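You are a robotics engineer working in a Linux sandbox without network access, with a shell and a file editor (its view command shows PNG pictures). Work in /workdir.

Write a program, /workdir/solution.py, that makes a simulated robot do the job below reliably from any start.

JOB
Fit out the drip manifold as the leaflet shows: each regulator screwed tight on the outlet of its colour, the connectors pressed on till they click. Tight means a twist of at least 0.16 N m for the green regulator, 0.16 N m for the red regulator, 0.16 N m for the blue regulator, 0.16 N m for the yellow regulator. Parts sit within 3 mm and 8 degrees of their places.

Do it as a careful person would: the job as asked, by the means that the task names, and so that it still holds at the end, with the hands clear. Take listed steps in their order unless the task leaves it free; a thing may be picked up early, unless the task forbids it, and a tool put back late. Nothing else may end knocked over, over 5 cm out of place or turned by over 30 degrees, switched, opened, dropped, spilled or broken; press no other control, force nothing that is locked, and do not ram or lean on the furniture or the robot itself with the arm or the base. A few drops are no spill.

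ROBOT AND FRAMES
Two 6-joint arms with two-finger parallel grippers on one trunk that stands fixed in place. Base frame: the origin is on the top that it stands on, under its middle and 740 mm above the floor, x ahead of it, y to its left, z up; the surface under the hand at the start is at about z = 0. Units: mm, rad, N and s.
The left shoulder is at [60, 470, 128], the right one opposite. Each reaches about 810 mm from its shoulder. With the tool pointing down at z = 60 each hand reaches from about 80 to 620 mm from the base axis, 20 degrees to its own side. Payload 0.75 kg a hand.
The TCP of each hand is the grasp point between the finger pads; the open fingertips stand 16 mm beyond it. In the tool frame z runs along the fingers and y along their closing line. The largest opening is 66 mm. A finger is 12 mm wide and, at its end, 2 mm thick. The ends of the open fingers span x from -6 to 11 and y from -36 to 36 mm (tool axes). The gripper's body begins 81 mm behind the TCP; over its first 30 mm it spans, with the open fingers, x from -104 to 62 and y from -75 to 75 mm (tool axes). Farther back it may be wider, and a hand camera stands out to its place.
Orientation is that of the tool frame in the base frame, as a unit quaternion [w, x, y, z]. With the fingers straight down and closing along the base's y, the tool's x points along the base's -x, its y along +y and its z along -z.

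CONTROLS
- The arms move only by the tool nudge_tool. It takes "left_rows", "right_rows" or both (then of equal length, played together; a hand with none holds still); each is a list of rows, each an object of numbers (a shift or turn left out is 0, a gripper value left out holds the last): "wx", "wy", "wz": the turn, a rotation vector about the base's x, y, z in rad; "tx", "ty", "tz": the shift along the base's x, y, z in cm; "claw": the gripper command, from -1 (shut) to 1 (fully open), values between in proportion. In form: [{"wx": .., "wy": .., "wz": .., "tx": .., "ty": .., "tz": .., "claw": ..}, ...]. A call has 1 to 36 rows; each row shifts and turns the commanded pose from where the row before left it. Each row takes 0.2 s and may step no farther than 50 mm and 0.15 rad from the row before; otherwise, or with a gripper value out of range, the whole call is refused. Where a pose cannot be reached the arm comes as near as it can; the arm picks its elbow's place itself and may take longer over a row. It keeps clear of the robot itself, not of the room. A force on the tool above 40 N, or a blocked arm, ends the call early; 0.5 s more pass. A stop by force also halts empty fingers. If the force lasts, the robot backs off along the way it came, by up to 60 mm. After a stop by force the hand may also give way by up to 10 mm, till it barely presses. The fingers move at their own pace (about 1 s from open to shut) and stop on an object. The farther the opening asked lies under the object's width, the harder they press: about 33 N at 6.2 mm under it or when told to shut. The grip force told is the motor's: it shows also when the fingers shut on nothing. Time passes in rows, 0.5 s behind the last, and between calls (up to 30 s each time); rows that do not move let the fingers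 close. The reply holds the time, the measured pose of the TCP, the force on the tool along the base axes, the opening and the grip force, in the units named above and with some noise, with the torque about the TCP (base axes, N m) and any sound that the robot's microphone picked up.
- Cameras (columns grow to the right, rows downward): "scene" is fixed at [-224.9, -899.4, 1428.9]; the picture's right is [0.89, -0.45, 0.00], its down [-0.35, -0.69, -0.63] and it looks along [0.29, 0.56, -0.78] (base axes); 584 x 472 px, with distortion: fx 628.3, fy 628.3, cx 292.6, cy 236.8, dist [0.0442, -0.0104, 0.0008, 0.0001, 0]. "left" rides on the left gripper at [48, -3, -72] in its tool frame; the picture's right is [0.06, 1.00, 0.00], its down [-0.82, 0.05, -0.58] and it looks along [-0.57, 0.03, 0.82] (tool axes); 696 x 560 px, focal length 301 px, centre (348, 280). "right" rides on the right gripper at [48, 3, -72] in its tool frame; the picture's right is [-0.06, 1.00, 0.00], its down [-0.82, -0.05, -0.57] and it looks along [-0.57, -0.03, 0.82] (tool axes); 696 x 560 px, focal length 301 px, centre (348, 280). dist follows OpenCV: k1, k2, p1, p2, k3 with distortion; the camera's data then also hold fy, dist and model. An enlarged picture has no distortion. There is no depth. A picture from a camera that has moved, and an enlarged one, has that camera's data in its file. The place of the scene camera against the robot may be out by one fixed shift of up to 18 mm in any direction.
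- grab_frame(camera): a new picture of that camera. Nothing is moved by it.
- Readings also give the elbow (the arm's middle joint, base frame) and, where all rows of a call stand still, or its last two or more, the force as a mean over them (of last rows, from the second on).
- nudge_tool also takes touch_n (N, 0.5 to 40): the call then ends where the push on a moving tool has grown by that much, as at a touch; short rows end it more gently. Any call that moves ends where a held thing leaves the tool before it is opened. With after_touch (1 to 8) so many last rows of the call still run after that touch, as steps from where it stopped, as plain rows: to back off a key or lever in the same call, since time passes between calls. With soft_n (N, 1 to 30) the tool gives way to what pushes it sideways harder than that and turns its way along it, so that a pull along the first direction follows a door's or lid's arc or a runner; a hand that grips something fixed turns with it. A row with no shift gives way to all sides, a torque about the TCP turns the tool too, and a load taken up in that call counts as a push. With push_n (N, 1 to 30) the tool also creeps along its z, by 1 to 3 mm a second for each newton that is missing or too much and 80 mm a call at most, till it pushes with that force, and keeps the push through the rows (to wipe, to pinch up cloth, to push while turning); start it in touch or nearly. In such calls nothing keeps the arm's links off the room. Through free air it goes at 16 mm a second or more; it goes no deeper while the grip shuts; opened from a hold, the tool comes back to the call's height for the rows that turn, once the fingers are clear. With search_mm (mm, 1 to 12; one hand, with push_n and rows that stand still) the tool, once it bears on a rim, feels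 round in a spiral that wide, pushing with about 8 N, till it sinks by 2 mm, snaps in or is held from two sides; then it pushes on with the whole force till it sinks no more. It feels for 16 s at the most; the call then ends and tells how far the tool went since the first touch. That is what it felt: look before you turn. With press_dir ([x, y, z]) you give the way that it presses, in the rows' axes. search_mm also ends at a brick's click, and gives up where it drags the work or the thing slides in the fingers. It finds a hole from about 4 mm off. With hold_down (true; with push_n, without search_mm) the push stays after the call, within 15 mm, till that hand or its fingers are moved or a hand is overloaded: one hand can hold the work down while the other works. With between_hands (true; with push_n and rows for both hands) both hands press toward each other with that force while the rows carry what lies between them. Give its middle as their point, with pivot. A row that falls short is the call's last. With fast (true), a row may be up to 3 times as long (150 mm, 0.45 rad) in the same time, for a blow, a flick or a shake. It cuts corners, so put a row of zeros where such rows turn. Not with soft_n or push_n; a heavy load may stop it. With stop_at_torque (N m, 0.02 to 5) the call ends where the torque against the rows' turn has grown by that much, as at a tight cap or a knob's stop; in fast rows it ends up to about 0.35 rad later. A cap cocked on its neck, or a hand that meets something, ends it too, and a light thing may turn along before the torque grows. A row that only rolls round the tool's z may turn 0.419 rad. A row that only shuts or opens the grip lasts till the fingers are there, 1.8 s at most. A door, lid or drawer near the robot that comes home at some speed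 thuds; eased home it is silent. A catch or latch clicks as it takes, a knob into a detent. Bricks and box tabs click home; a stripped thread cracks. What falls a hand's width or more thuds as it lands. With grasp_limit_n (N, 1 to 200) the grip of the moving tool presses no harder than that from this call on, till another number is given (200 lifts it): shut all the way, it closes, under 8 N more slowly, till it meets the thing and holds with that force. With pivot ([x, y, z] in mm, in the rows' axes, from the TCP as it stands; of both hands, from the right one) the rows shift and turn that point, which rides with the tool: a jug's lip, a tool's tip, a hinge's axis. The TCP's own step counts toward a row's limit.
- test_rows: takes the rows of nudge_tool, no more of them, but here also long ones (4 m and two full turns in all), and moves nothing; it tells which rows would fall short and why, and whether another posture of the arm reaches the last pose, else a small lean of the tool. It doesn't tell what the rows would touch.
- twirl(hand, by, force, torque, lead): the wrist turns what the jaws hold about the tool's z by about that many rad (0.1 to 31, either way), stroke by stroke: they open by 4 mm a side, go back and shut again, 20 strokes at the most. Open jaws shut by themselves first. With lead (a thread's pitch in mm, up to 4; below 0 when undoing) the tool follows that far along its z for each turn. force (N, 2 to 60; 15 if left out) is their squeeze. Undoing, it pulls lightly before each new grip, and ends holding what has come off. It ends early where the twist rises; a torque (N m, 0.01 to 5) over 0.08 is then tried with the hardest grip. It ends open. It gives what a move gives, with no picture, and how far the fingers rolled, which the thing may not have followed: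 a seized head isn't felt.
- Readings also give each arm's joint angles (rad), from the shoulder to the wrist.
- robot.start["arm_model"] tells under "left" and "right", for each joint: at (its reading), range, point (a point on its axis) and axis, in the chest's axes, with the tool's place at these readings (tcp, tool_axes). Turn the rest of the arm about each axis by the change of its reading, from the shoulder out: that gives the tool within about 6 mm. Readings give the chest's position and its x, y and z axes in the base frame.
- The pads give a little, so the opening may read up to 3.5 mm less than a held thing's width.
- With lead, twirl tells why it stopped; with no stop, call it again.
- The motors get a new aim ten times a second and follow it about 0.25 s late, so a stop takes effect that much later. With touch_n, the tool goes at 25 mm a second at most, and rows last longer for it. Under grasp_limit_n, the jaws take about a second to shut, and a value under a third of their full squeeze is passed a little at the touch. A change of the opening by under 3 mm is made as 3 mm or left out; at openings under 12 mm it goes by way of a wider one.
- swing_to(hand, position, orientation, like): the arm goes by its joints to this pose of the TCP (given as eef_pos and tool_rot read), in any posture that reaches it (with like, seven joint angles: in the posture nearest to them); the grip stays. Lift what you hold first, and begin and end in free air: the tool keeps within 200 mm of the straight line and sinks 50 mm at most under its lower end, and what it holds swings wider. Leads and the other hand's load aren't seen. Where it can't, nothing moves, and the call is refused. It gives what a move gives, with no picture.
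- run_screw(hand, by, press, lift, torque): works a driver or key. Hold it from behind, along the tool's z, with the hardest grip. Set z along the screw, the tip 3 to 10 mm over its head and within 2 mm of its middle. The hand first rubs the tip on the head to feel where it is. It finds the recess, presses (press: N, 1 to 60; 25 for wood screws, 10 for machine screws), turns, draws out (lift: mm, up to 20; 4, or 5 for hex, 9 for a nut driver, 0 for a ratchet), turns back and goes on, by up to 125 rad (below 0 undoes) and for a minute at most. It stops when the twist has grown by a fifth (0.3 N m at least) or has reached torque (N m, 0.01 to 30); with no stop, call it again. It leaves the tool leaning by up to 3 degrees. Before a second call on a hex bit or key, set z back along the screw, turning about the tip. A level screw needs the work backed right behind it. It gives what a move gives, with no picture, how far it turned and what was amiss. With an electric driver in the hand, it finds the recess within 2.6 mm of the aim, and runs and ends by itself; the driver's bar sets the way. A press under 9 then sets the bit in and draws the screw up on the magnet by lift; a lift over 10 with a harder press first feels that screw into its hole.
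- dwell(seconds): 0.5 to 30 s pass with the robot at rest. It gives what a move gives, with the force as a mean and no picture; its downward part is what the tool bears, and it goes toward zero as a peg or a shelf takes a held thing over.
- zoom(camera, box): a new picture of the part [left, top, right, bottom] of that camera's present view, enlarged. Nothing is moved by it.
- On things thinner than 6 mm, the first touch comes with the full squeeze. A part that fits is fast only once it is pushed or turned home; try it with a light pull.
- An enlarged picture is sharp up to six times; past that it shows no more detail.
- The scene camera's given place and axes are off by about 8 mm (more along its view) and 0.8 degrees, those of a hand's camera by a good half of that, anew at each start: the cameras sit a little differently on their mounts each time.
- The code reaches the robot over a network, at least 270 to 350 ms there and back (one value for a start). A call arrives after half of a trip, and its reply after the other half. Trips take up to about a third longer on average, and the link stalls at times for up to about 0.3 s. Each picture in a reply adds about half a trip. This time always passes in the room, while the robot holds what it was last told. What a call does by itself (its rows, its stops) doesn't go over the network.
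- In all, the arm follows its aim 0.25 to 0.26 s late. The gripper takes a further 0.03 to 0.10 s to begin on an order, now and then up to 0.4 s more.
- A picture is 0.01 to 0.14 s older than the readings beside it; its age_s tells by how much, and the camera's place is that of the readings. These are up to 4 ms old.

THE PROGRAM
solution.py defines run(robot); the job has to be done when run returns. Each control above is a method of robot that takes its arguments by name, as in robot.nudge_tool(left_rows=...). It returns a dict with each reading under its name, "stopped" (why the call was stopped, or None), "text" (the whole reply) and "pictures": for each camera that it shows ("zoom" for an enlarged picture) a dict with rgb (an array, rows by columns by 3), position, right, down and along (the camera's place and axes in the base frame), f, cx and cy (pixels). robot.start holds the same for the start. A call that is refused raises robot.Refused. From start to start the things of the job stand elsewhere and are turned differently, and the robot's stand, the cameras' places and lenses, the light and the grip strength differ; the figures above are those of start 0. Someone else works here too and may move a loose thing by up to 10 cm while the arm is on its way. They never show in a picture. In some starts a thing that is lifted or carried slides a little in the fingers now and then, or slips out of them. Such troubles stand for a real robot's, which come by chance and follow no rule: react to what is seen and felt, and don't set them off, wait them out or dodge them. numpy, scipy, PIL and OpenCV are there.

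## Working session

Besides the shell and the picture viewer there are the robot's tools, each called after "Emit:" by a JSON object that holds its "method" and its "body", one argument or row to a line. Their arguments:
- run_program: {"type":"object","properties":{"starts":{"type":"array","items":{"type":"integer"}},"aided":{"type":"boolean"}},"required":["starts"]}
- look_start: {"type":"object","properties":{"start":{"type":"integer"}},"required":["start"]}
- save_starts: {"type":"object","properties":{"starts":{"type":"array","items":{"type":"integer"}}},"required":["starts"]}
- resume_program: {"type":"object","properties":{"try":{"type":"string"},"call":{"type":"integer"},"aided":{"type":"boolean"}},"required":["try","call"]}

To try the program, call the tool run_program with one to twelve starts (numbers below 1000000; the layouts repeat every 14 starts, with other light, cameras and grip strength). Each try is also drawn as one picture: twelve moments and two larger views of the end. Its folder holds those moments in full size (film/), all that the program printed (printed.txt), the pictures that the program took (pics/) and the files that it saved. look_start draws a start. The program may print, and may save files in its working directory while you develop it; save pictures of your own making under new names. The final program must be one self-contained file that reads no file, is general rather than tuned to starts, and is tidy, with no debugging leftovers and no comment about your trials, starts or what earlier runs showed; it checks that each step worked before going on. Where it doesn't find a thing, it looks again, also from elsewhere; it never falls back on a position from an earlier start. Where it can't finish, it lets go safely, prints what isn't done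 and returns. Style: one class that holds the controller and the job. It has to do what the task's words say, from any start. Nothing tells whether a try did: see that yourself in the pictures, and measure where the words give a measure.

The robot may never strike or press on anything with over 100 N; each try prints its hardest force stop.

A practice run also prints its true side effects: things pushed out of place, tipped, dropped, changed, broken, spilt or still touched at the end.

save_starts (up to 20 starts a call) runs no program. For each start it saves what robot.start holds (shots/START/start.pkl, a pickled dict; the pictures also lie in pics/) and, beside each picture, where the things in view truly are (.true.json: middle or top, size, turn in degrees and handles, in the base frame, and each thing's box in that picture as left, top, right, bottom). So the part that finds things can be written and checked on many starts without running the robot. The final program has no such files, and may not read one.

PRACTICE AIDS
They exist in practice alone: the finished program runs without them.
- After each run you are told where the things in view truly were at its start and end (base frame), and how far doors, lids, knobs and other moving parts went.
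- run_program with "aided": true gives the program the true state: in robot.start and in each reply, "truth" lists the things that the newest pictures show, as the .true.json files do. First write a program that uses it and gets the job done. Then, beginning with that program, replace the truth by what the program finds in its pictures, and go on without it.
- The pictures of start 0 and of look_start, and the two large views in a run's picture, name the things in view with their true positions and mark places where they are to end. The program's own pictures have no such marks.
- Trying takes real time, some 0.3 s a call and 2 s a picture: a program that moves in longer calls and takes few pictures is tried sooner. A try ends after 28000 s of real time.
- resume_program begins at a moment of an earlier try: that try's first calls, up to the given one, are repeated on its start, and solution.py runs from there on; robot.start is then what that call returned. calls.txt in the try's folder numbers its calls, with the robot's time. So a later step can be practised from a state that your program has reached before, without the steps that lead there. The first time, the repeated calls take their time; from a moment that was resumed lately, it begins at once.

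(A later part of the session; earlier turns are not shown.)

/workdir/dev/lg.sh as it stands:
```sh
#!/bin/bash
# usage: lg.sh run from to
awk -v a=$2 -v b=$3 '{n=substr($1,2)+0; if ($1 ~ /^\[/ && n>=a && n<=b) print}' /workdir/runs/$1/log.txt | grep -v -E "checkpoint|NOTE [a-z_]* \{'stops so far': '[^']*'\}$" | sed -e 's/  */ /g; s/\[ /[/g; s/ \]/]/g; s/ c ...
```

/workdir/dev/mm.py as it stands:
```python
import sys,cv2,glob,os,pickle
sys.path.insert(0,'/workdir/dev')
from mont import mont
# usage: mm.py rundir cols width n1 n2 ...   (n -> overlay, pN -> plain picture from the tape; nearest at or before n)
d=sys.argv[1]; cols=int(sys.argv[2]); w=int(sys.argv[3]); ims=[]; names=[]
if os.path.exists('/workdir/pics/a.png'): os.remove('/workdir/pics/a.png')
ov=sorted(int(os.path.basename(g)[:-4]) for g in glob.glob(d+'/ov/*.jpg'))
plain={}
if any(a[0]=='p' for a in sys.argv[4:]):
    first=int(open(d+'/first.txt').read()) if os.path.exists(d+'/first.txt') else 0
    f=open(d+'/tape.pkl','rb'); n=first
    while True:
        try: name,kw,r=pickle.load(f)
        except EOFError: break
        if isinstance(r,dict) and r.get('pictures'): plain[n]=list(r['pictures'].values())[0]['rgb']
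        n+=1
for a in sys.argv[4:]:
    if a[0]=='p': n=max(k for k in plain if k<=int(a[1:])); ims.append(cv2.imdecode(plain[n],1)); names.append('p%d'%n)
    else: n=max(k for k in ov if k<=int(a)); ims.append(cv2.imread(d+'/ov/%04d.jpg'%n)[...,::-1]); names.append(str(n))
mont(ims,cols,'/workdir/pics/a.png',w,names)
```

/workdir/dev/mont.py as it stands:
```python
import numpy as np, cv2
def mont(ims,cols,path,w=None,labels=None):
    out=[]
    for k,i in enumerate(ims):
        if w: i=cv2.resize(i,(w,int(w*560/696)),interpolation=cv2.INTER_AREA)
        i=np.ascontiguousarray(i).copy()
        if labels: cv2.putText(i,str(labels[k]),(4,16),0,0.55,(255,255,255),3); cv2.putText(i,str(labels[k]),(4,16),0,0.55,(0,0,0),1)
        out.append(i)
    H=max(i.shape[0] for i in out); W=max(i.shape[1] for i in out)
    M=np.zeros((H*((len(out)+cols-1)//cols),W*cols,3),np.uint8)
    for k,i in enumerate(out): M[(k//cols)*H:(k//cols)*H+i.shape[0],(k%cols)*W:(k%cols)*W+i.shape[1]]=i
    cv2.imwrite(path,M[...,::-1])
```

Emit:
{"method": "run_program", "body": {
  "starts": [24,25,26,27,28,30]
}}

```text
start 24: the program ran to its end; ended at 2517 s after 1452 calls; force stops 0; side effects: none; picture: runs/014_start24/film.png
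truly, at the start (base frame, mm): gauze strainer middle [230.0, 215.0, 25.0], turned -90.0 degrees; sealing collar middle [230.0, -270.0, 15.0], turned -90.0 degrees; gauze strainer middle [300.0, 215.0, 25.0], turned -90.0 degrees; sealing collar middle [300.0, -270.0, 15.0], turned -90.0 degrees; gauze strainer middle [370.0, 215.0, 25.0], turned -90.0 degrees; sealing collar middle [370.0, -270.0, 15.0], turned -90.0 degrees; gauze strainer middle [440.0, 215.0, 25.0], turned -90.0 degrees; sealing collar middle [440.0, -270.0, 15.0], turned -90.0 degrees; green regulator middle [370.0, 290.0, 44.0], turned -90.0 degrees; red regulator middle [230.0, 290.0, 44.0], turned -90.0 degrees; yellow regulator middle [300.0, 290.0, 44.0], turned -90.0 degrees; hose connector middle [230.0, -335.0, 38.0], turned -90.0 degrees; hose connector middle [300.0, -335.0, 38.0], turned -90.0 degrees; hose connector middle [370.0, -335.0, 38.0], turned -90.0 degrees; hose connector middle [440.0, -335.0, 38.0], turned -90.0 degrees; drip manifold middle [273.0, -30.0, 50.0], turned -90.0 degrees
truly, at the end (base frame, mm): green regulator middle [281.0, 86.0, 113.0], turned 94.0 degrees; red regulator middle [280.0, 6.0, 113.0], turned 85.0 degrees; blue regulator middle [279.0, -74.0, 113.0], turned 57.0 degrees; yellow regulator middle [278.0, -154.0, 113.0], turned -114.0 degrees; hose connector middle [281.0, 86.0, 157.0], turned -120.0 degrees; hose connector middle [280.0, 6.0, 157.0], turned -90.0 degrees; hose connector middle [337.0, -147.0, 32.0], turned -91.0 degrees; hose connector middle [279.0, -74.0, 157.0], turned -90.0 degrees; jar of marmalade middle [610.0, -500.0, 170.0], turned 170.0 degrees; drip manifold middle [272.0, -34.0, 50.0], turned -91.0 degrees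; manifold board middle [340.0, 0.0, 5.0], turned -90.0 degrees
Not done: the yellow outlet, from its connector on: the part for it isn't to be found.
fitted 15

start 25: the program ran to its end; ended at 2701 s after 1542 calls; force stops 0; side effects: none; picture: runs/014_start25/film.png
truly, at the start (base frame, mm): gauze strainer middle [230.0, 265.0, 25.0], turned -90.0 degrees; sealing collar middle [230.0, -220.0, 15.0], turned -90.0 degrees; gauze strainer middle [300.0, 265.0, 25.0], turned -90.0 degrees; sealing collar middle [300.0, -220.0, 15.0], turned -90.0 degrees; gauze strainer middle [370.0, 265.0, 25.0], turned -90.0 degrees; sealing collar middle [370.0, -220.0, 15.0], turned -90.0 degrees; gauze strainer middle [440.0, 265.0, 25.0], turned -90.0 degrees; sealing collar middle [440.0, -220.0, 15.0], turned -90.0 degrees; green regulator middle [370.0, 340.0, 44.0], turned -90.0 degrees; red regulator middle [230.0, 340.0, 44.0], turned -90.0 degrees; blue regulator middle [440.0, 340.0, 44.0], turned -90.0 degrees; yellow regulator middle [300.0, 340.0, 44.0], turned -90.0 degrees; hose connector middle [230.0, -285.0, 38.0], turned -90.0 degrees; hose connector middle [300.0, -285.0, 38.0], turned -90.0 degrees; hose connector middle [370.0, -285.0, 38.0], turned -90.0 degrees; hose connector middle [440.0, -285.0, 38.0], turned -90.0 degrees
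truly, at the end (base frame, mm): green regulator middle [276.0, 144.0, 113.0], turned 98.0 degrees; red regulator middle [277.0, 64.0, 113.0], turned 110.0 degrees; blue regulator middle [277.0, -16.0, 113.0], turned 81.0 degrees; yellow regulator middle [278.0, -96.0, 113.0], turned 80.0 degrees; hose connector middle [162.0, -145.0, 15.0], turned -72.0 degrees; hose connector middle [142.0, -329.0, 14.0], turned -25.0 degrees; hose connector middle [277.0, -15.0, 157.0], turned -91.0 degrees; hose connector middle [76.0, 30.0, 14.0], turned -180.0 degrees; jar of marmalade middle [610.0, -450.0, 170.0], turned 170.0 degrees; drip manifold middle [269.0, 24.0, 50.0], turned -89.0 degrees; manifold board middle [340.0, 50.0, 5.0], turned -90.0 degrees
Not done: the red outlet, from its connector on: the hands can't get at the connector.
Not done: the yellow outlet, from its connector on: the hands can't get at the connector.
Not done: the green outlet, from its connector on: the hands can't get at the connector.
fitted 13

start 26: the program ran to its end; ended at 2584 s after 1461 calls; force stops 0; side effects: none; picture: runs/014_start26/film.png
truly, at the start (base frame, mm): gauze strainer middle [230.0, 215.0, 25.0], turned -90.0 degrees; sealing collar middle [230.0, -270.0, 15.0], turned -90.0 degrees; gauze strainer middle [300.0, 215.0, 25.0], turned -90.0 degrees; sealing collar middle [300.0, -270.0, 15.0], turned -90.0 degrees; gauze strainer middle [370.0, 215.0, 25.0], turned -90.0 degrees; sealing collar middle [370.0, -270.0, 15.0], turned -90.0 degrees; gauze strainer middle [440.0, 215.0, 25.0], turned -90.0 degrees; sealing collar middle [440.0, -270.0, 15.0], turned -90.0 degrees; green regulator middle [370.0, 290.0, 44.0], turned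 -90.0 degrees; red regulator middle [230.0, 290.0, 44.0], turned -90.0 degrees; blue regulator middle [440.0, 290.0, 44.0], turned -90.0 degrees; yellow regulator middle [300.0, 290.0, 44.0], turned -90.0 degrees; hose connector middle [230.0, -335.0, 38.0], turned -90.0 degrees; hose connector middle [300.0, -335.0, 38.0], turned -90.0 degrees; hose connector middle [370.0, -335.0, 38.0], turned -90.0 degrees; hose connector middle [440.0, -335.0, 38.0], turned -90.0 degrees
truly, at the end (base frame, mm): gauze strainer middle [49.0, -55.0, 8.0], turned -23.0 degrees; gauze strainer middle [179.0, 13.0, 13.0], turned -73.0 degrees; sealing collar middle [370.0, -270.0, 15.0], turned -90.0 degrees; sealing collar middle [440.0, -270.0, 15.0], turned -90.0 degrees; green regulator middle [277.0, 91.0, 113.0], turned 78.0 degrees; red regulator middle [278.0, 11.0, 113.0], turned 79.0 degrees; blue regulator middle [440.0, 290.0, 44.0], turned -90.0 degrees; yellow regulator middle [300.0, 290.0, 44.0], turned -90.0 degrees; hose connector middle [277.0, 91.0, 157.0], turned 46.0 degrees; hose connector middle [278.0, 11.0, 157.0], turned -59.0 degrees; hose connector middle [370.0, -335.0, 38.0], turned -90.0 degrees; hose connector middle [440.0, -335.0, 38.0], turned -90.0 degrees; jar of marmalade middle [610.0, -500.0, 170.0], turned 170.0 degrees; drip manifold middle [271.0, -29.0, 50.0], turned -89.0 degrees; manifold board middle [340.0, 0.0, 5.0], turned -90.0 degrees
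Not done: the blue outlet, from its strainer on: the strainer isn't where it was.
Not done: the yellow outlet, from its strainer on: the strainer isn't where it was.
fitted 8

start 27: the program ran to its end; ended at 2210 s after 1326 calls; force stops 0; side effects: none; picture: runs/014_start27/film.png
truly, at the start (base frame, mm): gauze strainer middle [230.0, 265.0, 25.0], turned -90.0 degrees; sealing collar middle [230.0, -220.0, 15.0], turned -90.0 degrees; gauze strainer middle [300.0, 265.0, 25.0], turned -90.0 degrees; sealing collar middle [300.0, -220.0, 15.0], turned -90.0 degrees; gauze strainer middle [370.0, 265.0, 25.0], turned -90.0 degrees; sealing collar middle [370.0, -220.0, 15.0], turned -90.0 degrees; gauze strainer middle [440.0, 265.0, 25.0], turned -90.0 degrees; sealing collar middle [440.0, -220.0, 15.0], turned -90.0 degrees; green regulator middle [370.0, 340.0, 44.0], turned -90.0 degrees; red regulator middle [230.0, 340.0, 44.0], turned -90.0 degrees; blue regulator middle [440.0, 340.0, 44.0], turned -90.0 degrees; yellow regulator middle [300.0, 340.0, 44.0], turned -90.0 degrees; hose connector middle [230.0, -285.0, 38.0], turned -90.0 degrees; hose connector middle [300.0, -285.0, 38.0], turned -90.0 degrees; hose connector middle [370.0, -285.0, 38.0], turned -90.0 degrees; hose connector middle [440.0, -285.0, 38.0], turned -90.0 degrees
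truly, at the end (base frame, mm): gauze strainer middle [276.0, 63.0, 85.0], turned -61.0 degrees; sealing collar middle [275.0, 63.0, 97.0], turned -163.0 degrees; green regulator middle [275.0, 143.0, 113.0], turned 82.0 degrees; red regulator middle [244.0, 313.0, 27.0], turned 134.0 degrees; blue regulator middle [279.0, -17.0, 113.0], turned 46.0 degrees; yellow regulator middle [280.0, -97.0, 113.0], turned -40.0 degrees; hose connector middle [280.0, -97.0, 157.0], turned 151.0 degrees; hose connector middle [279.0, -17.0, 157.0], turned -90.0 degrees; hose connector middle [275.0, 143.0, 157.0], turned -89.0 degrees; hose connector middle [440.0, -285.0, 38.0], turned -90.0 degrees; jar of marmalade middle [610.0, -450.0, 170.0], turned 170.0 degrees; drip manifold middle [270.0, 23.0, 50.0], turned -89.0 degrees; manifold board middle [340.0, 50.0, 5.0], turned -90.0 degrees
Not done: the red outlet, from its regulator on: the hands can't get at the regulator.
fitted 14

start 28: the program ran to its end; ended at 2411 s after 1403 calls; force stops 0; side effects: none; picture: runs/014_start28/film.png
truly, at the start (base frame, mm): gauze strainer middle [230.0, 265.0, 25.0], turned -90.0 degrees; sealing collar middle [230.0, -220.0, 15.0], turned -90.0 degrees; gauze strainer middle [300.0, 265.0, 25.0], turned -90.0 degrees; sealing collar middle [300.0, -220.0, 15.0], turned -90.0 degrees; gauze strainer middle [370.0, 265.0, 25.0], turned -90.0 degrees; sealing collar middle [370.0, -220.0, 15.0], turned -90.0 degrees; gauze strainer middle [440.0, 265.0, 25.0], turned -90.0 degrees; sealing collar middle [440.0, -220.0, 15.0], turned -90.0 degrees; green regulator middle [370.0, 340.0, 44.0], turned -90.0 degrees; red regulator middle [230.0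, 340.0, 44.0], turned -90.0 degrees; blue regulator middle [440.0, 340.0, 44.0], turned -90.0 degrees; yellow regulator middle [300.0, 340.0, 44.0], turned -90.0 degrees; hose connector middle [230.0, -285.0, 38.0], turned -90.0 degrees; hose connector middle [300.0, -285.0, 38.0], turned -90.0 degrees; hose connector middle [370.0, -285.0, 38.0], turned -90.0 degrees; hose connector middle [440.0, -285.0, 38.0], turned -90.0 degrees
truly, at the end (base frame, mm): green regulator middle [279.0, 144.0, 113.0], turned 79.0 degrees; red regulator middle [279.0, 64.0, 113.0], turned 95.0 degrees; blue regulator middle [280.0, -16.0, 113.0], turned 72.0 degrees; yellow regulator middle [280.0, -96.0, 113.0], turned 93.0 degrees; hose connector middle [279.0, 63.0, 157.0], turned -89.0 degrees; hose connector middle [280.0, -16.0, 157.0], turned -10.0 degrees; hose connector middle [341.0, -145.0, 32.0], turned -97.0 degrees; hose connector middle [280.0, -96.0, 157.0], turned -90.0 degrees; jar of marmalade middle [610.0, -450.0, 170.0], turned 170.0 degrees; drip manifold middle [272.0, 24.0, 50.0], turned -90.0 degrees; manifold board middle [340.0, 50.0, 5.0], turned -90.0 degrees
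Not done: the green outlet, from its connector on: the part for it isn't to be found.
fitted 15

start 30: the program crashed; ended at 369 s after 243 calls; force stops 0; side effects: none; picture: runs/014_start30/film.png
truly, at the start (base frame, mm): gauze strainer middle [230.0, 265.0, 25.0], turned -90.0 degrees; sealing collar middle [230.0, -220.0, 15.0], turned -90.0 degrees; gauze strainer middle [300.0, 265.0, 25.0], turned -90.0 degrees; sealing collar middle [300.0, -220.0, 15.0], turned -90.0 degrees; gauze strainer middle [370.0, 265.0, 25.0], turned -90.0 degrees; sealing collar middle [370.0, -220.0, 15.0], turned -90.0 degrees; gauze strainer middle [440.0, 265.0, 25.0], turned -90.0 degrees; sealing collar middle [440.0, -220.0, 15.0], turned -90.0 degrees; green regulator middle [370.0, 340.0, 44.0], turned -90.0 degrees; red regulator middle [230.0, 340.0, 44.0], turned -90.0 degrees; blue regulator middle [440.0, 340.0, 44.0], turned -90.0 degrees; yellow regulator middle [300.0, 340.0, 44.0], turned -90.0 degrees; hose connector middle [230.0, -285.0, 38.0], turned -90.0 degrees; hose connector middle [300.0, -285.0, 38.0], turned -90.0 degrees; hose connector middle [370.0, -285.0, 38.0], turned -90.0 degrees; hose connector middle [440.0, -285.0, 38.0], turned -90.0 degrees
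truly, at the end (base frame, mm): sealing collar middle [230.0, -220.0, 15.0], turned -90.0 degrees; gauze strainer middle [64.0, -39.0, 16.0], turned -137.0 degrees; sealing collar middle [279.0, 60.0, 97.0], turned 165.0 degrees; gauze strainer middle [370.0, 265.0, 25.0], turned -90.0 degrees; sealing collar middle [370.0, -220.0, 15.0], turned -90.0 degrees; gauze strainer middle [440.0, 265.0, 25.0], turned -90.0 degrees; sealing collar middle [440.0, -220.0, 15.0], turned -90.0 degrees; green regulator middle [370.0, 340.0, 44.0], turned -90.0 degrees; red regulator middle [132.0, 1.0, 18.0], turned 116.0 degrees; blue regulator middle [440.0, 340.0, 44.0], turned -90.0 degrees; yellow regulator middle [300.0, 340.0, 44.0], turned -90.0 degrees; hose connector middle [230.0, -285.0, 38.0], turned -90.0 degrees; hose connector middle [300.0, -285.0, 38.0], turned -90.0 degrees; hose connector middle [370.0, -285.0, 38.0], turned -90.0 degrees; hose connector middle [440.0, -285.0, 38.0], turned -90.0 degrees; drip manifold middle [273.0, 20.0, 50.0], turned -90.0 degrees
Traceback (most recent call last):
  File "solution.py", line 1847, in run
    f.persist(f.misplace, part, lean, goal)
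    ~~~~~~~~~^^^^^^^^^^^^^^^^^^^^^^^^^^^^^^
  File "solution.py", line 1594, in persist
    if step(*arguments):
       ~~~~^^^^^^^^^^^^
  File "solution.py", line 1825, in misplace
    self.pick(part, 1 if goal[1] > 0 else 2); hand = part.hand; self.force_lean = None
    ~~~~~~~~~^^^^^^^^^^^^^^^^^^^^^^^^^^^^^^^
  File "solution.py", line 1762, in pick
    super().pick(part, index)
    ~~~~~~~~~~~~^^^^^^^^^^^^^
  File "solution.py", line 1313, in pick
    grip = self.hover(part, index)
  File "solution.py", line 1296, in hover
    grip = self.best_grip(part, index)
  File "solution.py", line 1757, in best_grip
    self.log('  best grip', g.hand, 'x', g.axes[:, 0], 'room %.1f cost %.1f cpu %.2f' % (g.room, g.cost, time.process_time() - t))
                            ^^^^^^
AttributeError: 'NoneType' object has no attribute 'hand'
```

```bash
cd /workdir; for s in 24 25 26 27 28 30; do echo "== $s"; grep -E "DROPPED|left the tool;|searched|MISHAP|MISPLACE" runs/014_start$s/log.txt | grep -v -E "MISHAP dropped|glide" | sed -e 's/  */ /g; s/\[ /[/g; s/ \]/]/g' | uniq -f2 | cut -c1-130 | head -48; done
```

```text
== 24
[71 98] searched True [424.03 218.65 8.99] [0. -0. 1.]
[113 167] searched True [425.54 -266.36 9.] [-0. 0. 1.]
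[135 203] DROPPED strainer [264.49 13.68 88.42]
[145 216] searched True [265.01 14.17 71.31] [0. -0. 1.]
[188 287] DROPPED strainer [265.66 -66.43 112.2]
[198 300] searched True [264.55 -66.57 73.14] [0.02 -0.06 1.]
[315 478] DROPPED collar [268.2 11.85 112.16]
[326 496] searched True [265.54 12.47 91.6] [0.02 -0.04 1.]
[410 627] DROPPED collar [266.85 92.7 102.39]
[420 641] searched True [265.97 92.91 92.33] [-0. 0.01 1.]
[471 720] DROPPED regulator [267.27 12.05 106.41]
[591 960] DROPPED regulator [266.35 -69.42 109.56]
[606 982] MISHAP the regulator doesn't go onto its outlet
[614 995] MISHAP the regulator has tipped in the fingers
[732 1238] DROPPED regulator [311.75 192.31 151.11]
[741 1249] searched True [330.97 248.17 9.01] [0. 0. 1.]
[836 1450] DROPPED regulator [153.92 50.61 146.56]
[846 1462] searched True [153.35 164.99 20.13] [-0.26 0.96 -0.04]
[1066 1874] DROPPED connector [266.17 8.77 136.86]
[1113 1942] DROPPED connector [266.96 -71.84 151.42]
[1161 2037] searched False [265.64 -71.86 131.01] [0. 1. 0.]
[1177 2064] DROPPED connector [273.63 -96.92 185.98]
[1224 2165] searched False [268.29 -77.93 127.71] [-0.01 0.02 1.]
[1400 2447] MISHAP the part for it isn't to be found
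== 25
[87 122] searched True [424.86 -220.96 9.34] [-0. -0. 1.]
[109 157] DROPPED strainer [267.99 -18.3 77.99]
[116 168] MISHAP the strainer has tipped in the fingers
[186 279] DROPPED strainer [241.78 193.34 123.02]
[204 305] searched True [234.9 253.57 16.79] [0.47 0.88 -0.01]
[273 421] DROPPED strainer [295.18 115.9 128.29]
[283 434] searched True [354.8 83.7 17.96] [-0.22 0.98 -0.01]
[393 613] DROPPED strainer [437.39 265.35 122.68]
[412 638] searched True [436.79 265.18 9.01] [0. 0. 1.]
[601 936] DROPPED collar [225.23 40.56 137.82]
[611 950] searched True [168.74 14.57 12.35] [-1. -0.07 -0.]
[686 1063] MISHAP the collar isn't where it was
[695 1082] searched True [130.9 120.25 12.15] [-1. 0.01 0.01]
[829 1300] DROPPED collar [212.28 80.53 140.38]
[839 1314] searched True [119.46 65.15 -0.01] [-0. -0. 1.]
[973 1575] DROPPED regulator [271.65 63.81 116.25]
[985 1594] MISHAP the regulator doesn't go onto its outlet
[1204 2049] DROPPED regulator [273.22 144.93 122.96]
[1214 2063] searched True [271.52 146.3 85.42] [0.01 0. 1.]
[1288 2243] DROPPED connector [275.16 -102.56 181.46]
[1297 2254] searched True [277.68 -212.87 26.06] [-0.05 -1. -0.06]
[1355 2346] DROPPED connector [258.92 -66.75 178.9]
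[1402 2447] searched False [271.08 -95.42 127.2] [-0.02 0.01 1.]
[1482 2595] searched False [268.58 -93.75 131.66] [1. 0. -0.04]
[1528 2675] DROPPED connector [224.4 42.55 184.98]
[1541 2693] searched True [68.13 7.3 13.38] [0.01 1. -0.02]
== 26
[62 79] DROPPED strainer [264.41 17.19 98.32]
[112 155] searched False [271.56 17.37 70.65] [0.02 0.05 1.]
[127 180] DROPPED strainer [274.7 15.15 127.4]
[176 255] searched False [270.94 14.92 71.5] [0. 0. 1.]
[219 324] searched False [271.33 14.05 71.5] [0. 0. 1.]
[243 359] MISHAP the strainer doesn't go onto its outlet
[307 456] searched False [271.65 14.29 71.5] [0. 0. 1.]
[311 464] MISHAP the strainer isn't where it was
[323 487] searched True [158.88 23.13 6.61] [0.92 -0.39 0.02]
[334 506] MISHAP the strainer isn't where it was
[344 525] searched True [158.76 23.29 7.82] [0.91 -0.41 0.02]
[349 538] MISHAP the strainer isn't where it was
[369 572] searched True [188.01 15.53 14.98] [-0.99 0.11 0.01]
[373 582] MISHAP the strainer isn't where it was
[391 615] searched True [187.9 15.54 15.53] [-0.99 0.11 0.]
[396 625] MISHAP the strainer isn't where it was
[406 645] searched True [158.63 23.82 8.17] [0.91 -0.42 0.01]
[411 658] MISHAP the strainer isn't where it was
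[431 692] searched True [187.97 15.65 15.47] [-0.99 0.11 0.01]
[435 702] MISHAP the strainer isn't where it was
[457 740] searched True [187.88 15.67 15.] [-0.99 0.1 0.01]
[461 750] MISHAP the strainer isn't where it was
[471 769] searched True [158.35 24.46 9.12] [0.91 -0.4 0.01]
[476 781] MISHAP the strainer isn't where it was
[494 814] searched True [187.91 15.91 15.53] [-0.99 0.11 0.01]
[498 824] MISHAP the strainer isn't where it was
[508 843] searched True [158.75 24.15 8.13] [0.91 -0.41 0.02]
[512 855] MISHAP the strainer isn't where it was
[529 886] searched True [187.93 15.96 15.53] [-0.99 0.1 0.01]
[534 898] MISHAP the strainer isn't where it was
[552 931] searched True [188.09 16.36 15.13] [-0.99 0.1 0.01]
[557 944] MISHAP the strainer isn't where it was
[576 977] searched True [187.71 16.26 15.94] [-0.99 0.11 0.01]
[581 990] MISHAP the strainer isn't where it was
[600 1023] searched True [187.85 16.39 15.81] [-0.99 0.1 0.01]
[605 1035] MISHAP the strainer isn't where it was
[626 1072] searched True [155.24 19.44 17.04] [0.99 -0.12 0.01]
[631 1084] MISHAP the strainer isn't where it was
[648 1116] searched True [155.25 19.65 16.76] [0.99 -0.12 0.01]
[653 1128] MISHAP the strainer isn't where it was
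[668 1155] searched True [187.97 16.87 15.16] [-0.99 0.11 0.01]
[673 1168] MISHAP the strainer isn't where it was
[723 1255] searched False [187.99 16.87 15.15] [0.99 -0.11 -0.01]
[758 1301] searched True [158.04 26.05 9.93] [0.91 -0.41 0.01]
[763 1314] MISHAP the strainer isn't where it was
[780 1347] searched True [187.96 17.38 14.9] [-0.99 0.11 0.01]
[784 1356] MISHAP the strainer isn't where it was
[794 1376] searched True [158.81 25.44 7.88] [0.9 -0.43 0.02]
== 27
[63 84] searched True [225.34 -221.53 9.01] [-0. -0. 1.]
[112 159] DROPPED strainer [279.75 59.23 75.54]
[119 168] MISHAP the strainer has tipped in the fingers
[184 265] DROPPED strainer [256.95 130.94 122.48]
[194 277] searched True [383.69 157.51 18.1] [0.95 -0.32 -0.03]
[275 407] MISHAP the fingers don't hold the strainer
[286 425] searched True [145.42 199.07 8.57] [0.13 0.99 -0.01]
[458 692] DROPPED collar [142.7 29.82 3.46]
[517 778] MISHAP the collar isn't where it was
[529 796] searched True [392.58 -167.69 9.01] [-0. -0. 1.]
[542 819] DROPPED collar [278.2 -97.98 141.49]
[552 833] searched True [364.01 -128.65 9.01] [-0. -0. 1.]
[627 951] DROPPED collar [281.51 138.2 115.41]
[637 965] searched True [280.46 138.58 92.28] [0.01 0.02 1.]
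[768 1217] DROPPED regulator [257.07 200.27 147.67]
[781 1234] searched True [244.56 277.01 28.11] [0.09 0.99 -0.04]
[797 1264] DROPPED regulator [146.2 2.76 117.21]
[807 1277] searched True [138.42 84.99 18.09] [0.36 0.93 -0.02]
[960 1581] DROPPED regulator [282.04 140.03 113.34]
[970 1597] MISHAP the regulator doesn't go onto its outlet
[1117 1878] DROPPED connector [276.27 -98.24 153.74]
[1127 1890] searched True [377.32 -148.36 24.65] [-0.79 0.61 0.01]
[1275 2128] DROPPED connector [276.24 142.46 158.71]
[1293 2152] NOTE {} stopped in row 4 (left hand): the held thing left the tool; the commanded pose is now the 
[1296 2159] MISHAP the connector doesn't click
[1305 2170] searched True [275.66 142.22 134.35] [0. 0.03 1.]
== 28
[67 104] searched True [363.31 -276.46 9.02] [-0. -0. 1.]
[107 162] searched True [432.68 -212.4 9.] [-0. -0. 1.]
[180 270] DROPPED strainer [224.72 -59.61 125.33]
[190 283] searched True [184.95 -33.01 10.82] [-0. 0. 1.]
[235 346] DROPPED strainer [344.48 200.17 125.42]
[245 359] searched True [388.12 232.34 9.65] [-0. -0. 1.]
[352 514] DROPPED collar [272.72 69.1 105.41]
[362 527] searched True [272.89 67.85 91.04] [-0. 0.01 1.]
[385 562] DROPPED collar [272.43 -91.13 107.58]
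[395 575] searched True [273.47 -92.53 91.07] [0.08 0. 1.]
[466 684] DROPPED regulator [364.33 195.6 138.79]
[476 695] searched True [387.31 248.11 9.02] [0. 0. 1.]
[570 890] DROPPED regulator [274.12 68.44 101.18]
[573 895] NOTE {} stopped in row 4 (left hand): the held thing left the tool; the commanded pose is now the 
[578 901] MISHAP the regulator has left the fingers
[587 911] searched True [272.1 70.19 85.43] [0.01 0. 1.]
[672 1100] DROPPED regulator [137.02 0.3 22.57]
[858 1494] DROPPED connector [273.85 -5.94 171.46]
[886 1546] searched True [136.09 78.35 15.49] [-0.81 0.59 -0.02]
[998 1726] DROPPED connector [134.02 -0.87 18.69]
[1070 1832] DROPPED connector [274.04 -87.76 185.79]
[1086 1856] searched True [273.81 -88.65 124.54] [0.02 -0.06 1.]
[1090 1869] MISHAP the connector isn't where it was
[1104 1893] searched True [275.2 -90.11 125.26] [0.01 -0.02 1.]
[1117 1915] MISHAP the fingers don't hold the connector
[1133 1940] searched True [275.96 -89.9 125.37] [0.01 -0.01 1.]
[1146 1966] MISHAP the fingers don't hold the connector
[1161 1989] searched True [275.5 -89.11 125.37] [0.01 -0.02 1.]
[1174 2012] MISHAP the fingers don't hold the connector
[1190 2036] searched True [275.7 -89.08 125.07] [0.02 -0.03 1.]
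[1203 2060] MISHAP the fingers don't hold the connector
[1218 2084] searched True [276.01 -89.42 125.73] [0.01 -0.01 1.]
[1231 2106] MISHAP the fingers don't hold the connector
[1279 2206] searched False [277.29 -88.75 121.71] [-0.01 -0.02 1.]
[1352 2346] searched False [276.29 -86.63 131.] [0. 0. 1.]
[1352 2346] MISHAP the part for it isn't to be found
== 30
[63 86] MISPLACE strainer (76, 10, 0) 7.269394249179589
[84 120] searched True [225.95 -219.5 9.01] [-0. 0. 1.]
[128 186] MISPLACE collar (70, -40, 0) 10.635539465868028
[218 327] MISPLACE regulator (82, 30, 0) 2.244573039979127
[228 346] MISHAP the regulator isn't where it was
```

```bash
cd /workdir; for s in 24 25 26 28; do grep -E "fit (left|right)" runs/014_start$s/log.txt | wc -l; done; bash dev/lg.sh 014_start24 1177 1200 150 | grep -v glide | head -70; python3 dev/mm.py runs/014_start24 3 640 p1184 p1187 p1190 p1193 p1196 p1199 >/dev/null
```

```text
256
292
336
278
[1177 2064] DROPPED connector [273.63 -96.92 185.98]
[1178 2066] grip r 0 -> 0.0 25.2 [0.4 -0.13 0.02]
[1178 2066] MISHAP dropped
[1180 2069] grip l 65.4 -> 65.4 0.0 [0. 0. 0.]
[1181 2070] grip l 65.4 -> 65.4 0.2 [-0.02 0.01 0.08]
[1182 2072] grip r 50 -> 50.2 0.2 [0.12 -0.31 -0.38]
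[1183 2073] grip r 50.2 -> 50.2 0.1 [0.01 0.09 0.1]
[1183 2073] SEARCH connector dark [265.64 -71.86 131.01]
[1185 2074] fit right reg0.75 reg0.75 reg0.77 reg0.80 con0.78 man0.93 man0.96 man0.91 man0.97 fin0.98
[1185 2074] try connector dark 0.53 [300.61 -140.96 11.71]
[1185 2074] try connector dark 0.68 [332.08 -147.44 21.99]
[1185 2074] try connector dark 0.42 [345.4 -121.34 23.7]
[1185 2074] try connector dark 0.35 [280.07 -134.33 23.7]
[1185 2074] try connector dark 0.36 [298.48 -186.95 40.93]
[1185 2074] patch connector dark [325. 225.] 0.68 0.56 [332.08 -147.44 21.99] [-0.97 0.24 -0.] 3.0
[1185 2074] try connector dark 0.32 [231.24 24.25 27.]
[1185 2074] try connector dark 0.42 [200.78 34.05 41.7]
[1185 2074] try connector dark 0.29 [258.76 10.03 41.7]
[1185 2074] try connector dark 0.32 [234.74 68.01 41.7]
[1185 2074] try connector dark 0.52 [285.56 40.37 36.16]
[1185 2074] patch connector dark [530. 127.] 0.32 1.00 [231.24 24.25 27.] [0. 0. 1.] 4.0
[1185 2074] try connector dark 0.20 [375.08 -72.19 9.]
[1185 2074] try connector dark 0.80 [403.33 -72.15 19.13]
[1185 2074] try connector dark 0.39 [402.14 -38.95 23.7]
[1185 2074] try connector dark 0.32 [357.76 -83.32 23.7]
[1185 2074] try connector dark 0.33 [365.13 -94.34 23.7]
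[1185 2074] patch connector dark [389. 283.] 0.80 1.00 [403.33 -72.15 19.13] [-0.68 -0.74 -0.02] 3.0
[1186 2074] try connector dark 0.16 [375.08 -72.19 9.]
[1186 2074] try connector dark 0.70 [398.13 -72.46 25.61]
[1186 2074] try connector dark 0.21 [376.14 -101.7 23.7]
[1186 2074] try connector dark 0.22 [402.14 -38.95 23.7]
[1186 2074] try connector dark 0.20 [357.76 -83.32 23.7]
[1186 2074] patch connector dark [389. 283.] 0.70 1.00 [398.13 -72.46 25.61] [-0.68 -0.74 -0.02] 3.0
[1186 2074] try connector dark 0.37 [229.99 -109.73 27.]
[1186 2074] try connector dark 0.54 [281.5 -112.28 60.77]
[1186 2074] try connector dark 0.23 [246.38 -79.38 41.7]
[1186 2074] try connector dark 0.39 [264.76 -97.76 41.7]
[1186 2074] try connector dark 0.66 [262.71 -118.2 43.21]
[1186 2074] patch connector dark [341. 139.] 0.37 1.00 [229.99 -109.73 27.] [0. 0. 1.] 4.0
[1186 2074] try connector dark 0.23 [230.01 -190.6 27.]
[1186 2074] try connector dark 0.25 [233.41 -232.12 41.7]
[1186 2074] try connector dark 0.41 [199.45 -198.16 41.7]
[1186 2074] try connector dark 0.30 [267.37 -198.16 41.7]
[1186 2074] try connector dark 0.20 [202.03 -185.17 41.7]
[1186 2074] patch connector dark [233. 147.] 0.00 1.00 [230.01 -190.6 27.] [0. 0. 1.] 4.0
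[1186 2074] try connector dark 0.20 [227.95 111.5 27.]
[1186 2074] try connector dark 0.33 [231.19 162.31 41.7]
[1186 2074] try connector dark 0.34 [231.19 94.39 41.7]
[1186 2074] try connector dark 0.20 [244.18 159.72 41.7]
[1186 2074] try connector dark 0.21 [207.17 152.36 41.7]
[1186 2074] patch connector dark [663. 112.] 0.00 0.67 [227.95 111.5 27.] [0. 0. 1.] 4.0
[1186 2074] try connector dark 0.34 [231.51 92.29 27.]
[1186 2074] try connector dark 0.26 [266.41 94.59 41.7]
[1186 2074] try connector dark 0.33 [235.03 141.54 41.7]
[1186 2074] try connector dark 0.17 [203.66 120.58 41.7]
[1186 2074] try connector dark 0.26 [201.07 107.58 41.7]
[1186 2074] patch connector dark [631. 120.] 0.34 0.98 [231.51 92.29 27.] [0. 0. 1.] 4.0
[1187 2074] fit right reg0.74 reg0.74 reg0.79 con0.74 con0.71 man0.95 man0.92 man0.83 fin1.00
[1187 2074] try connector dark 0.33 [265.53 -71.81 131.01]
[1187 2074] try connector dark 0.55 [258.48 -74.17 125.95]
[1187 2074] try connector dark 0.39 [265.53 -71.81 133.13]
[1187 2074] try connector dark 0.39 [265.53 -71.81 137.76]
[1187 2074] try connector dark 0.41 [265.53 -71.81 142.38]
[1189 2082] fit right reg0.77 reg0.67 reg0.75 reg0.76 con0.82 con0.66 man0.93 man0.94 man0.94 man0.92 fin0.97
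[1189 2082] try connector dark 0.39 [296.5 -130.07 27.]
[1189 2082] try connector dark 0.58 [295.49 -180.9 39.62]
[1189 2082] try connector dark 0.42 [330.82 -147.55 26.83]
[1189 2082] try connector dark 0.33 [279.63 -107.97 41.7]
[1189 2082] try connector dark 0.00 [303.64 -165.95 41.7]
[1189 2082] patch connector dark [328. 202.] 0.39 0.81 [296.5 -130.07 27.] [0. 0. 1.] 4.0
```

View /workdir/pics/a.png

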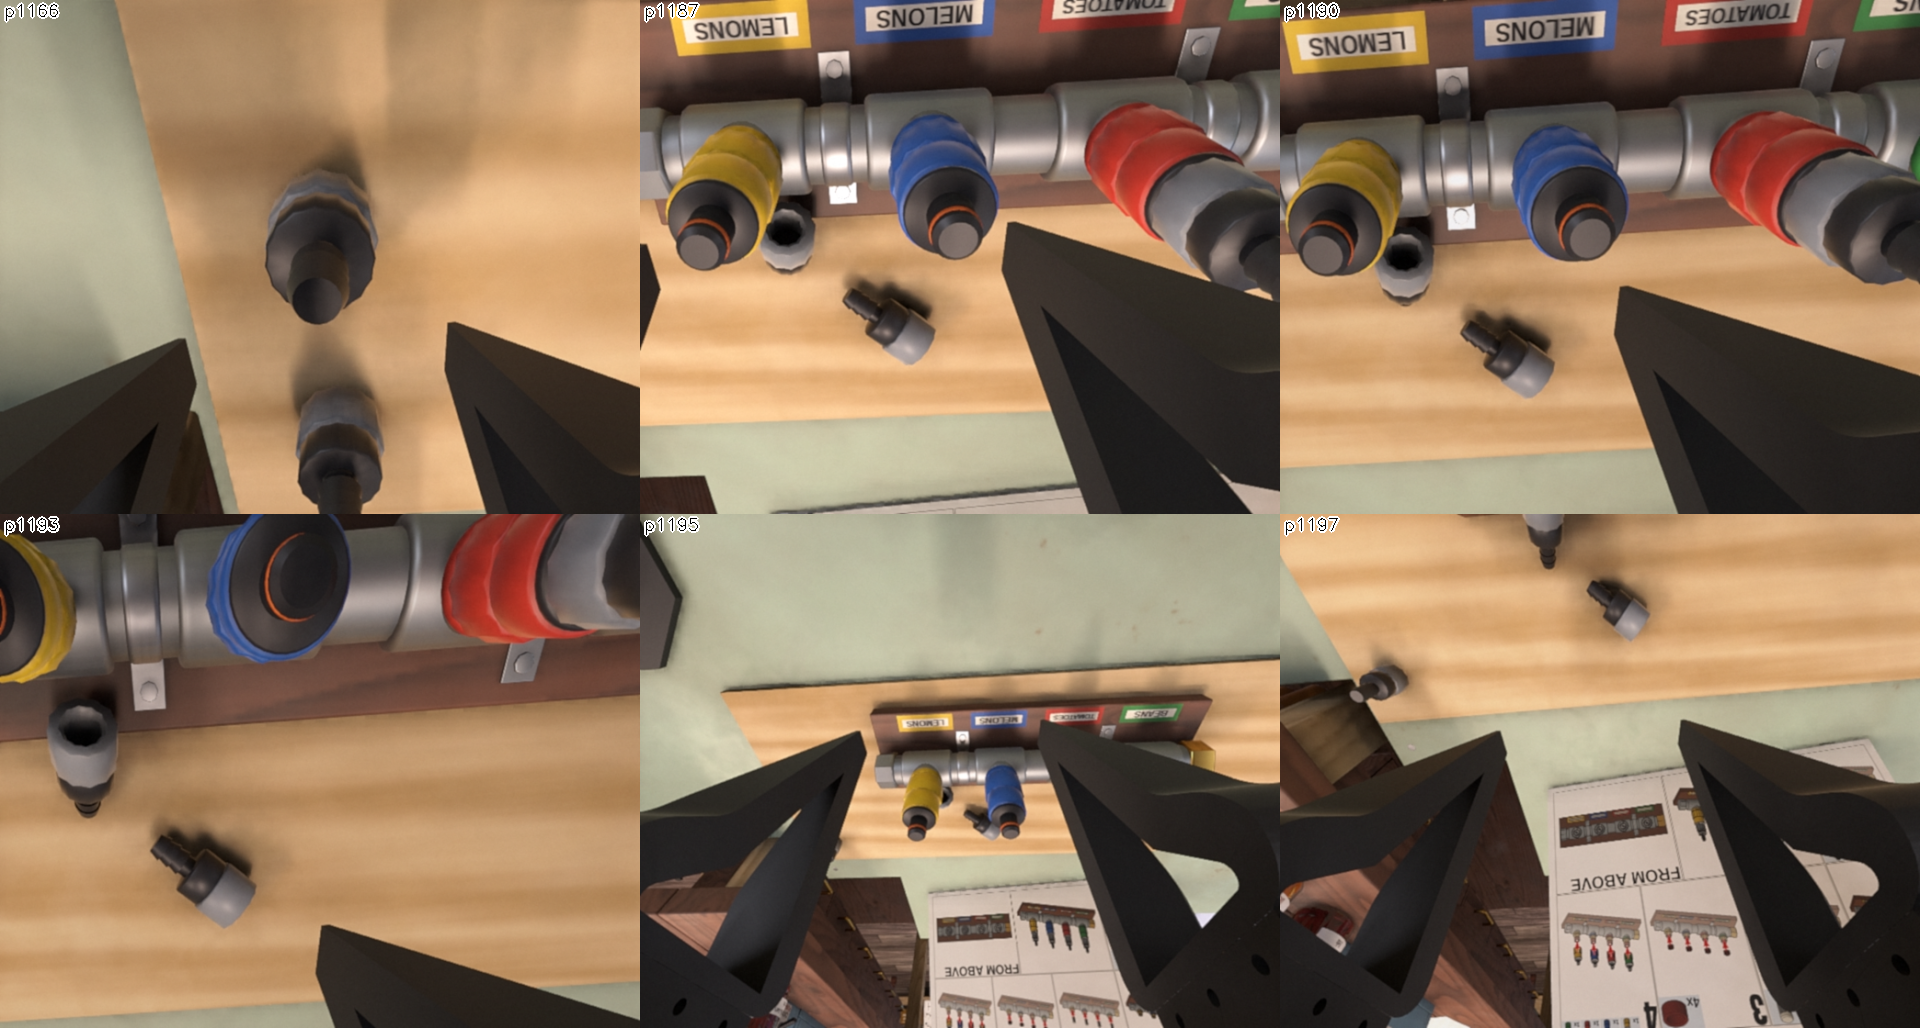

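```bash
cd /workdir; for f in runs/0*/log.txt; do python3 - $f <<'E'
import sys,re
L=open(sys.argv[1]).read().split('\n'); last=None
for i,l in enumerate(L):
    if ' picked ' in l: last=l
    if 'PICK' in l: kind=l.split()[3]
    if 'left the tool' in l and 'glide' in l: print(sys.argv[1][5:17],kind,last[:12],re.sub(' +',' ',l)[:130])
E
done; echo; echo "slides (hold changes > 2.5 mm or 5 deg)"; for f in runs/01[1-4]*/log.txt; do python3 - $f <<'E'
import sys,re,numpy as np
L=open(sys.argv[1]).read().split('\n'); last=None; out=[]
def nums(l): return [np.array(x.split(),float) for x in re.findall(r'\[([-\d\. e+]+)\]',l)[1:3]]
for i,l in enumerate(L):
    if 'PICK' in l: kind=l.split()[3]
    if ' picked ' in l: last=nums(l)
    if 'DROPPED' in l: last=None
    if '  hold ' in l and last:
        a=nums(l); d=a[0]-last[0]; t=a[1]-last[1]
        if abs(d).max()>3 or abs(t).max()>6: out.append('%s%s d%s t%s'%(l[:l.index(']')+1],kind[:3],np.round(d),np.round(t)))
        last=a
if out: print(sys.argv[1][5:17],'; '.join(out))
E
done
```

```text
011_start10/ left [545 1351]   [547 1356] glide l [-178.04 -226.44 -0.85] -> [-103.14 -133.95 -4.99] [-0.46 -0.19 -0.06] F [-1.2, 1.5, -1.8] stopped in row 5 (le
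011_start9/l right [250 353]    [251 355] glide r [ 0. 0. 124.47] -> [ -0. 0. 124.47] [ 0. -0. -0.] F [-0.8, -1.1, 1.6] stopped in row 1 (right hand): the held th
013_start14/ regulator [960 1878]   [961 1880] glide r [ 0. 0. 72.45] -> [-0.61 0.39 11.83] [ 1.25 -0.87 -0.22] F [1.2, 0.7, -2.6] stopped in row 6 (right hand): the 
013_start14/ regulator [1126 2142]  [1127 2146] glide l [ 0. 0. 178.23] -> [-0.02 0.72 3.16] [-0.74 -0.26 0.07] F [-1.4, 5.5, -2.5] stopped in row 12 (left hand): the
013_start14/ regulator [1184 2238]  [1185 2242] glide l [ 0. 0. 194.58] -> [ 0.21 0.03 88.81] [-1.29 -0.32 0.24] F [0.0, -1.1, -2.5] stopped in row 9 (left hand): the
013_start16/ collar [353 492]    [354 494] glide r [ 0. 0. 127.05] -> [ 0.33 0.29 30.26] [ 0.76 -1.1 0.22] F [1.3, 0.0, -2.3] stopped in row 9 (right hand): the he
013_start18/ connector [877 1530]   [879 1536] glide r [-225.44 328.91 1.22] -> [-117.38 172.86 -7.62] [ 0.93 1.19 -15.99] F [-0.7, -1.8, -1.6] stopped in row 7 (righ
014_start28/ regulator [560 874]    [573 895] glide l [ 0. 0. 64.56] -> [ 0.55 -0.06 36.58] [-0.83 -0.53 -0.11] F [0.2, -1.0, -2.2] stopped in row 4 (left hand): the 

slides (hold changes > 2.5 mm or 5 deg)
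011_start3/l [46 64]lef d[ 0. -3. -0.] t[-0. -0.]; [122 174]lef d[ 0. -3.  0.] t[ 0. -0.]; [176 249]lef d[ 0. -3. -0.] t[-0. -0.]
011_start9/l [308 440]rig d[ 1.  0. -3.] t[4. 1.]
012_start11/ [119 170]str d[-13.   0.  -1.] t[25.  0.]; [254 390]str d[ -9.   0. -12.] t[-6. -0.]
013_start14/ [137 194]str d[-14.  -0.  -2.] t[27.  1.]; [193 290]str d[5. 0. 0.] t[ 0. -0.]; [220 334]str d[ 4. -0.  1.] t[-0.  0.]; [1310 2439]con d[ 6.  1. -1.] t[-14.  -1.]
013_start18/ [717 1230]reg d[ 1.  1. 17.] t[-0. -0.]
014_start25/ [491 766]str d[3. 0. 1.] t[ 0. -0.]
014_start26/ [249 367]str d[ 0.  0. -8.] t[-7. -1.]
```

```bash
cd /workdir; bash dev/lg.sh 014_start26 55 80 150 | grep -v -E "glide|grip " | grep -v -E "try strainer white 0\.[0-3]" | head -50; bash dev/lg.sh 014_start26 323 336 150 | grep -v -E "glide|grip "| head -40;  python3 dev/mm.py runs/014_start26 3 640 p71 p73 p76 323 332 334 >/dev/null
```

```text
[56 69] picked left [3.55 -0. 39.13] [-0.1 -0.04]
[56 69] MOUNT left 1 [263.97 16.93 69.]
[59 74] fit left man0.95 man0.90 man0.93
[59 74] try strainer white 0.70 [262.08 17.34 128.15]
[59 74] hold [3.7 0.14 39.13] [-0.06 -0.36] gap 15.1 0.70
[61 76] fit left man0.93 man0.89 man0.95
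[61 76] try strainer white 0.72 [266.39 14.62 115.46]
[61 76] hold [3.71 0.15 39.1] [-0.06 -0.36] gap 15.1 0.72
[62 79] DROPPED strainer [264.41 17.19 98.32]
[63 81] MISHAP dropped
[69 90] SEARCH strainer white [264.32 17.17 98.52]
[71 92] fit left str0.79 str0.61 str0.69 reg0.90 reg0.86 man0.88 man0.82 man0.93 man1.00 fin1.00
[71 92] try strainer white 0.41 [231.75 59.88 27.]
[71 92] patch strainer white [286. 144.] 0.41 1.00 [231.75 59.88 27.] [0. 0. 1.] 4.0
[72 92] fit left man0.90 man0.80 man0.94 fin1.00
[72 92] try strainer white 0.72 [261.39 17.17 81.58]
[74 95] fit left str0.70 str0.53 str0.67 reg0.83 reg0.90 reg0.87 man0.85 man0.84 man0.95 man1.00 fin0.98
[74 95] try strainer white 0.75 [268.41 54.17 18.62]
[74 95] patch strainer white [280. 110.] 0.75 0.56 [268.41 54.17 18.62] [-1. -0. -0.01] 4.0
[74 95] try strainer white 0.53 [281.11 55.68 20.32]
[74 95] try strainer white 0.52 [281.38 75.92 29.85]
[74 95] try strainer white 0.55 [302.71 79.93 39.05]
[74 95] patch strainer white [283. 190.] 0.55 1.00 [302.71 79.93 39.05] [0. -1. -0.] 4.0
[75 95] patch strainer white [283. 190.] 0.00 0.58 [299.45 60.35 27.] [0. 0. 1.] 4.0
[76 95] fit left man0.86 man0.80 man0.96 fin1.00
[78 100] fit left str0.74 str0.64 reg0.86 reg0.88 reg0.86 man0.83 man0.84 man0.95 fin0.98
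[78 100] try strainer white 0.60 [280.83 54.58 18.81]
[78 100] try strainer white 0.53 [310.37 54.54 20.31]
[78 100] patch strainer white [287. 91.] 0.60 0.62 [280.83 54.58 18.81] [1. -0. 0.01] 4.0
[78 100] patch strainer white [76. 75.] 0.00 1.00 [302.29 -87.88 27.] [0. 0. 1.] 4.0
[79 100] fit left man0.98 man0.84 man0.91 fin1.00
[79 100] try strainer white 0.57 [271.57 17.35 70.64]
[79 100] try strainer white 0.58 [271.68 17.18 69.5]
[79 100] try strainer white 0.41 [271.21 16.18 75.6]
[323 487] try strainer white 0.14 [169.59 29.29 -0.]
[323 487] try strainer white 0.54 [158.88 23.13 6.61]
[323 487] try strainer white 0.16 [172.67 45.7 8.]
[323 487] try strainer white 0.24 [186.33 12.72 8.]
[323 487] try strainer white 0.29 [190.52 18.99 8.]
[323 487] patch strainer white [261. 164.] 0.54 1.00 [158.88 23.13 6.61] [0.92 -0.39 0.02] 3.0
[323 487] try strainer white 0.32 [231.99 57.67 27.]
[323 487] try strainer white 0.30 [218.93 55.74 35.]
[323 487] try strainer white 0.38 [257.57 55.74 35.]
[323 487] try strainer white 0.47 [241.48 53.83 33.34]
[323 487] try strainer white 0.43 [215.12 73.59 38.75]
[323 487] patch strainer white [292. 243.] 0.47 0.44 [241.48 53.83 33.34] [-0.78 0.62 -0.01] 4.0
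[323 487] searched True [158.88 23.13 6.61] [0.92 -0.39 0.02]
[323 487] PICK strainer white [158.88 23.13 6.61] [0.92 -0.39 0.02] for 2
[327 499] fit right str0.42 man1.00 fin0.98
[328 499] fit right fin0.99
[328 499] try strainer white 0.29 [158.88 23.14 6.61]
[328 499] try strainer white 0.48 [184.39 13.61 6.87]
[333 506] fit right str0.39 man1.00 fin1.00
[334 506] fit right fin1.00
[334 506] try strainer white 0.31 [184.43 13.59 6.92]
[334 506] try strainer white 0.37 [154.58 24.58 1.88]
[334 506] MISHAP the strainer isn't where it was
```

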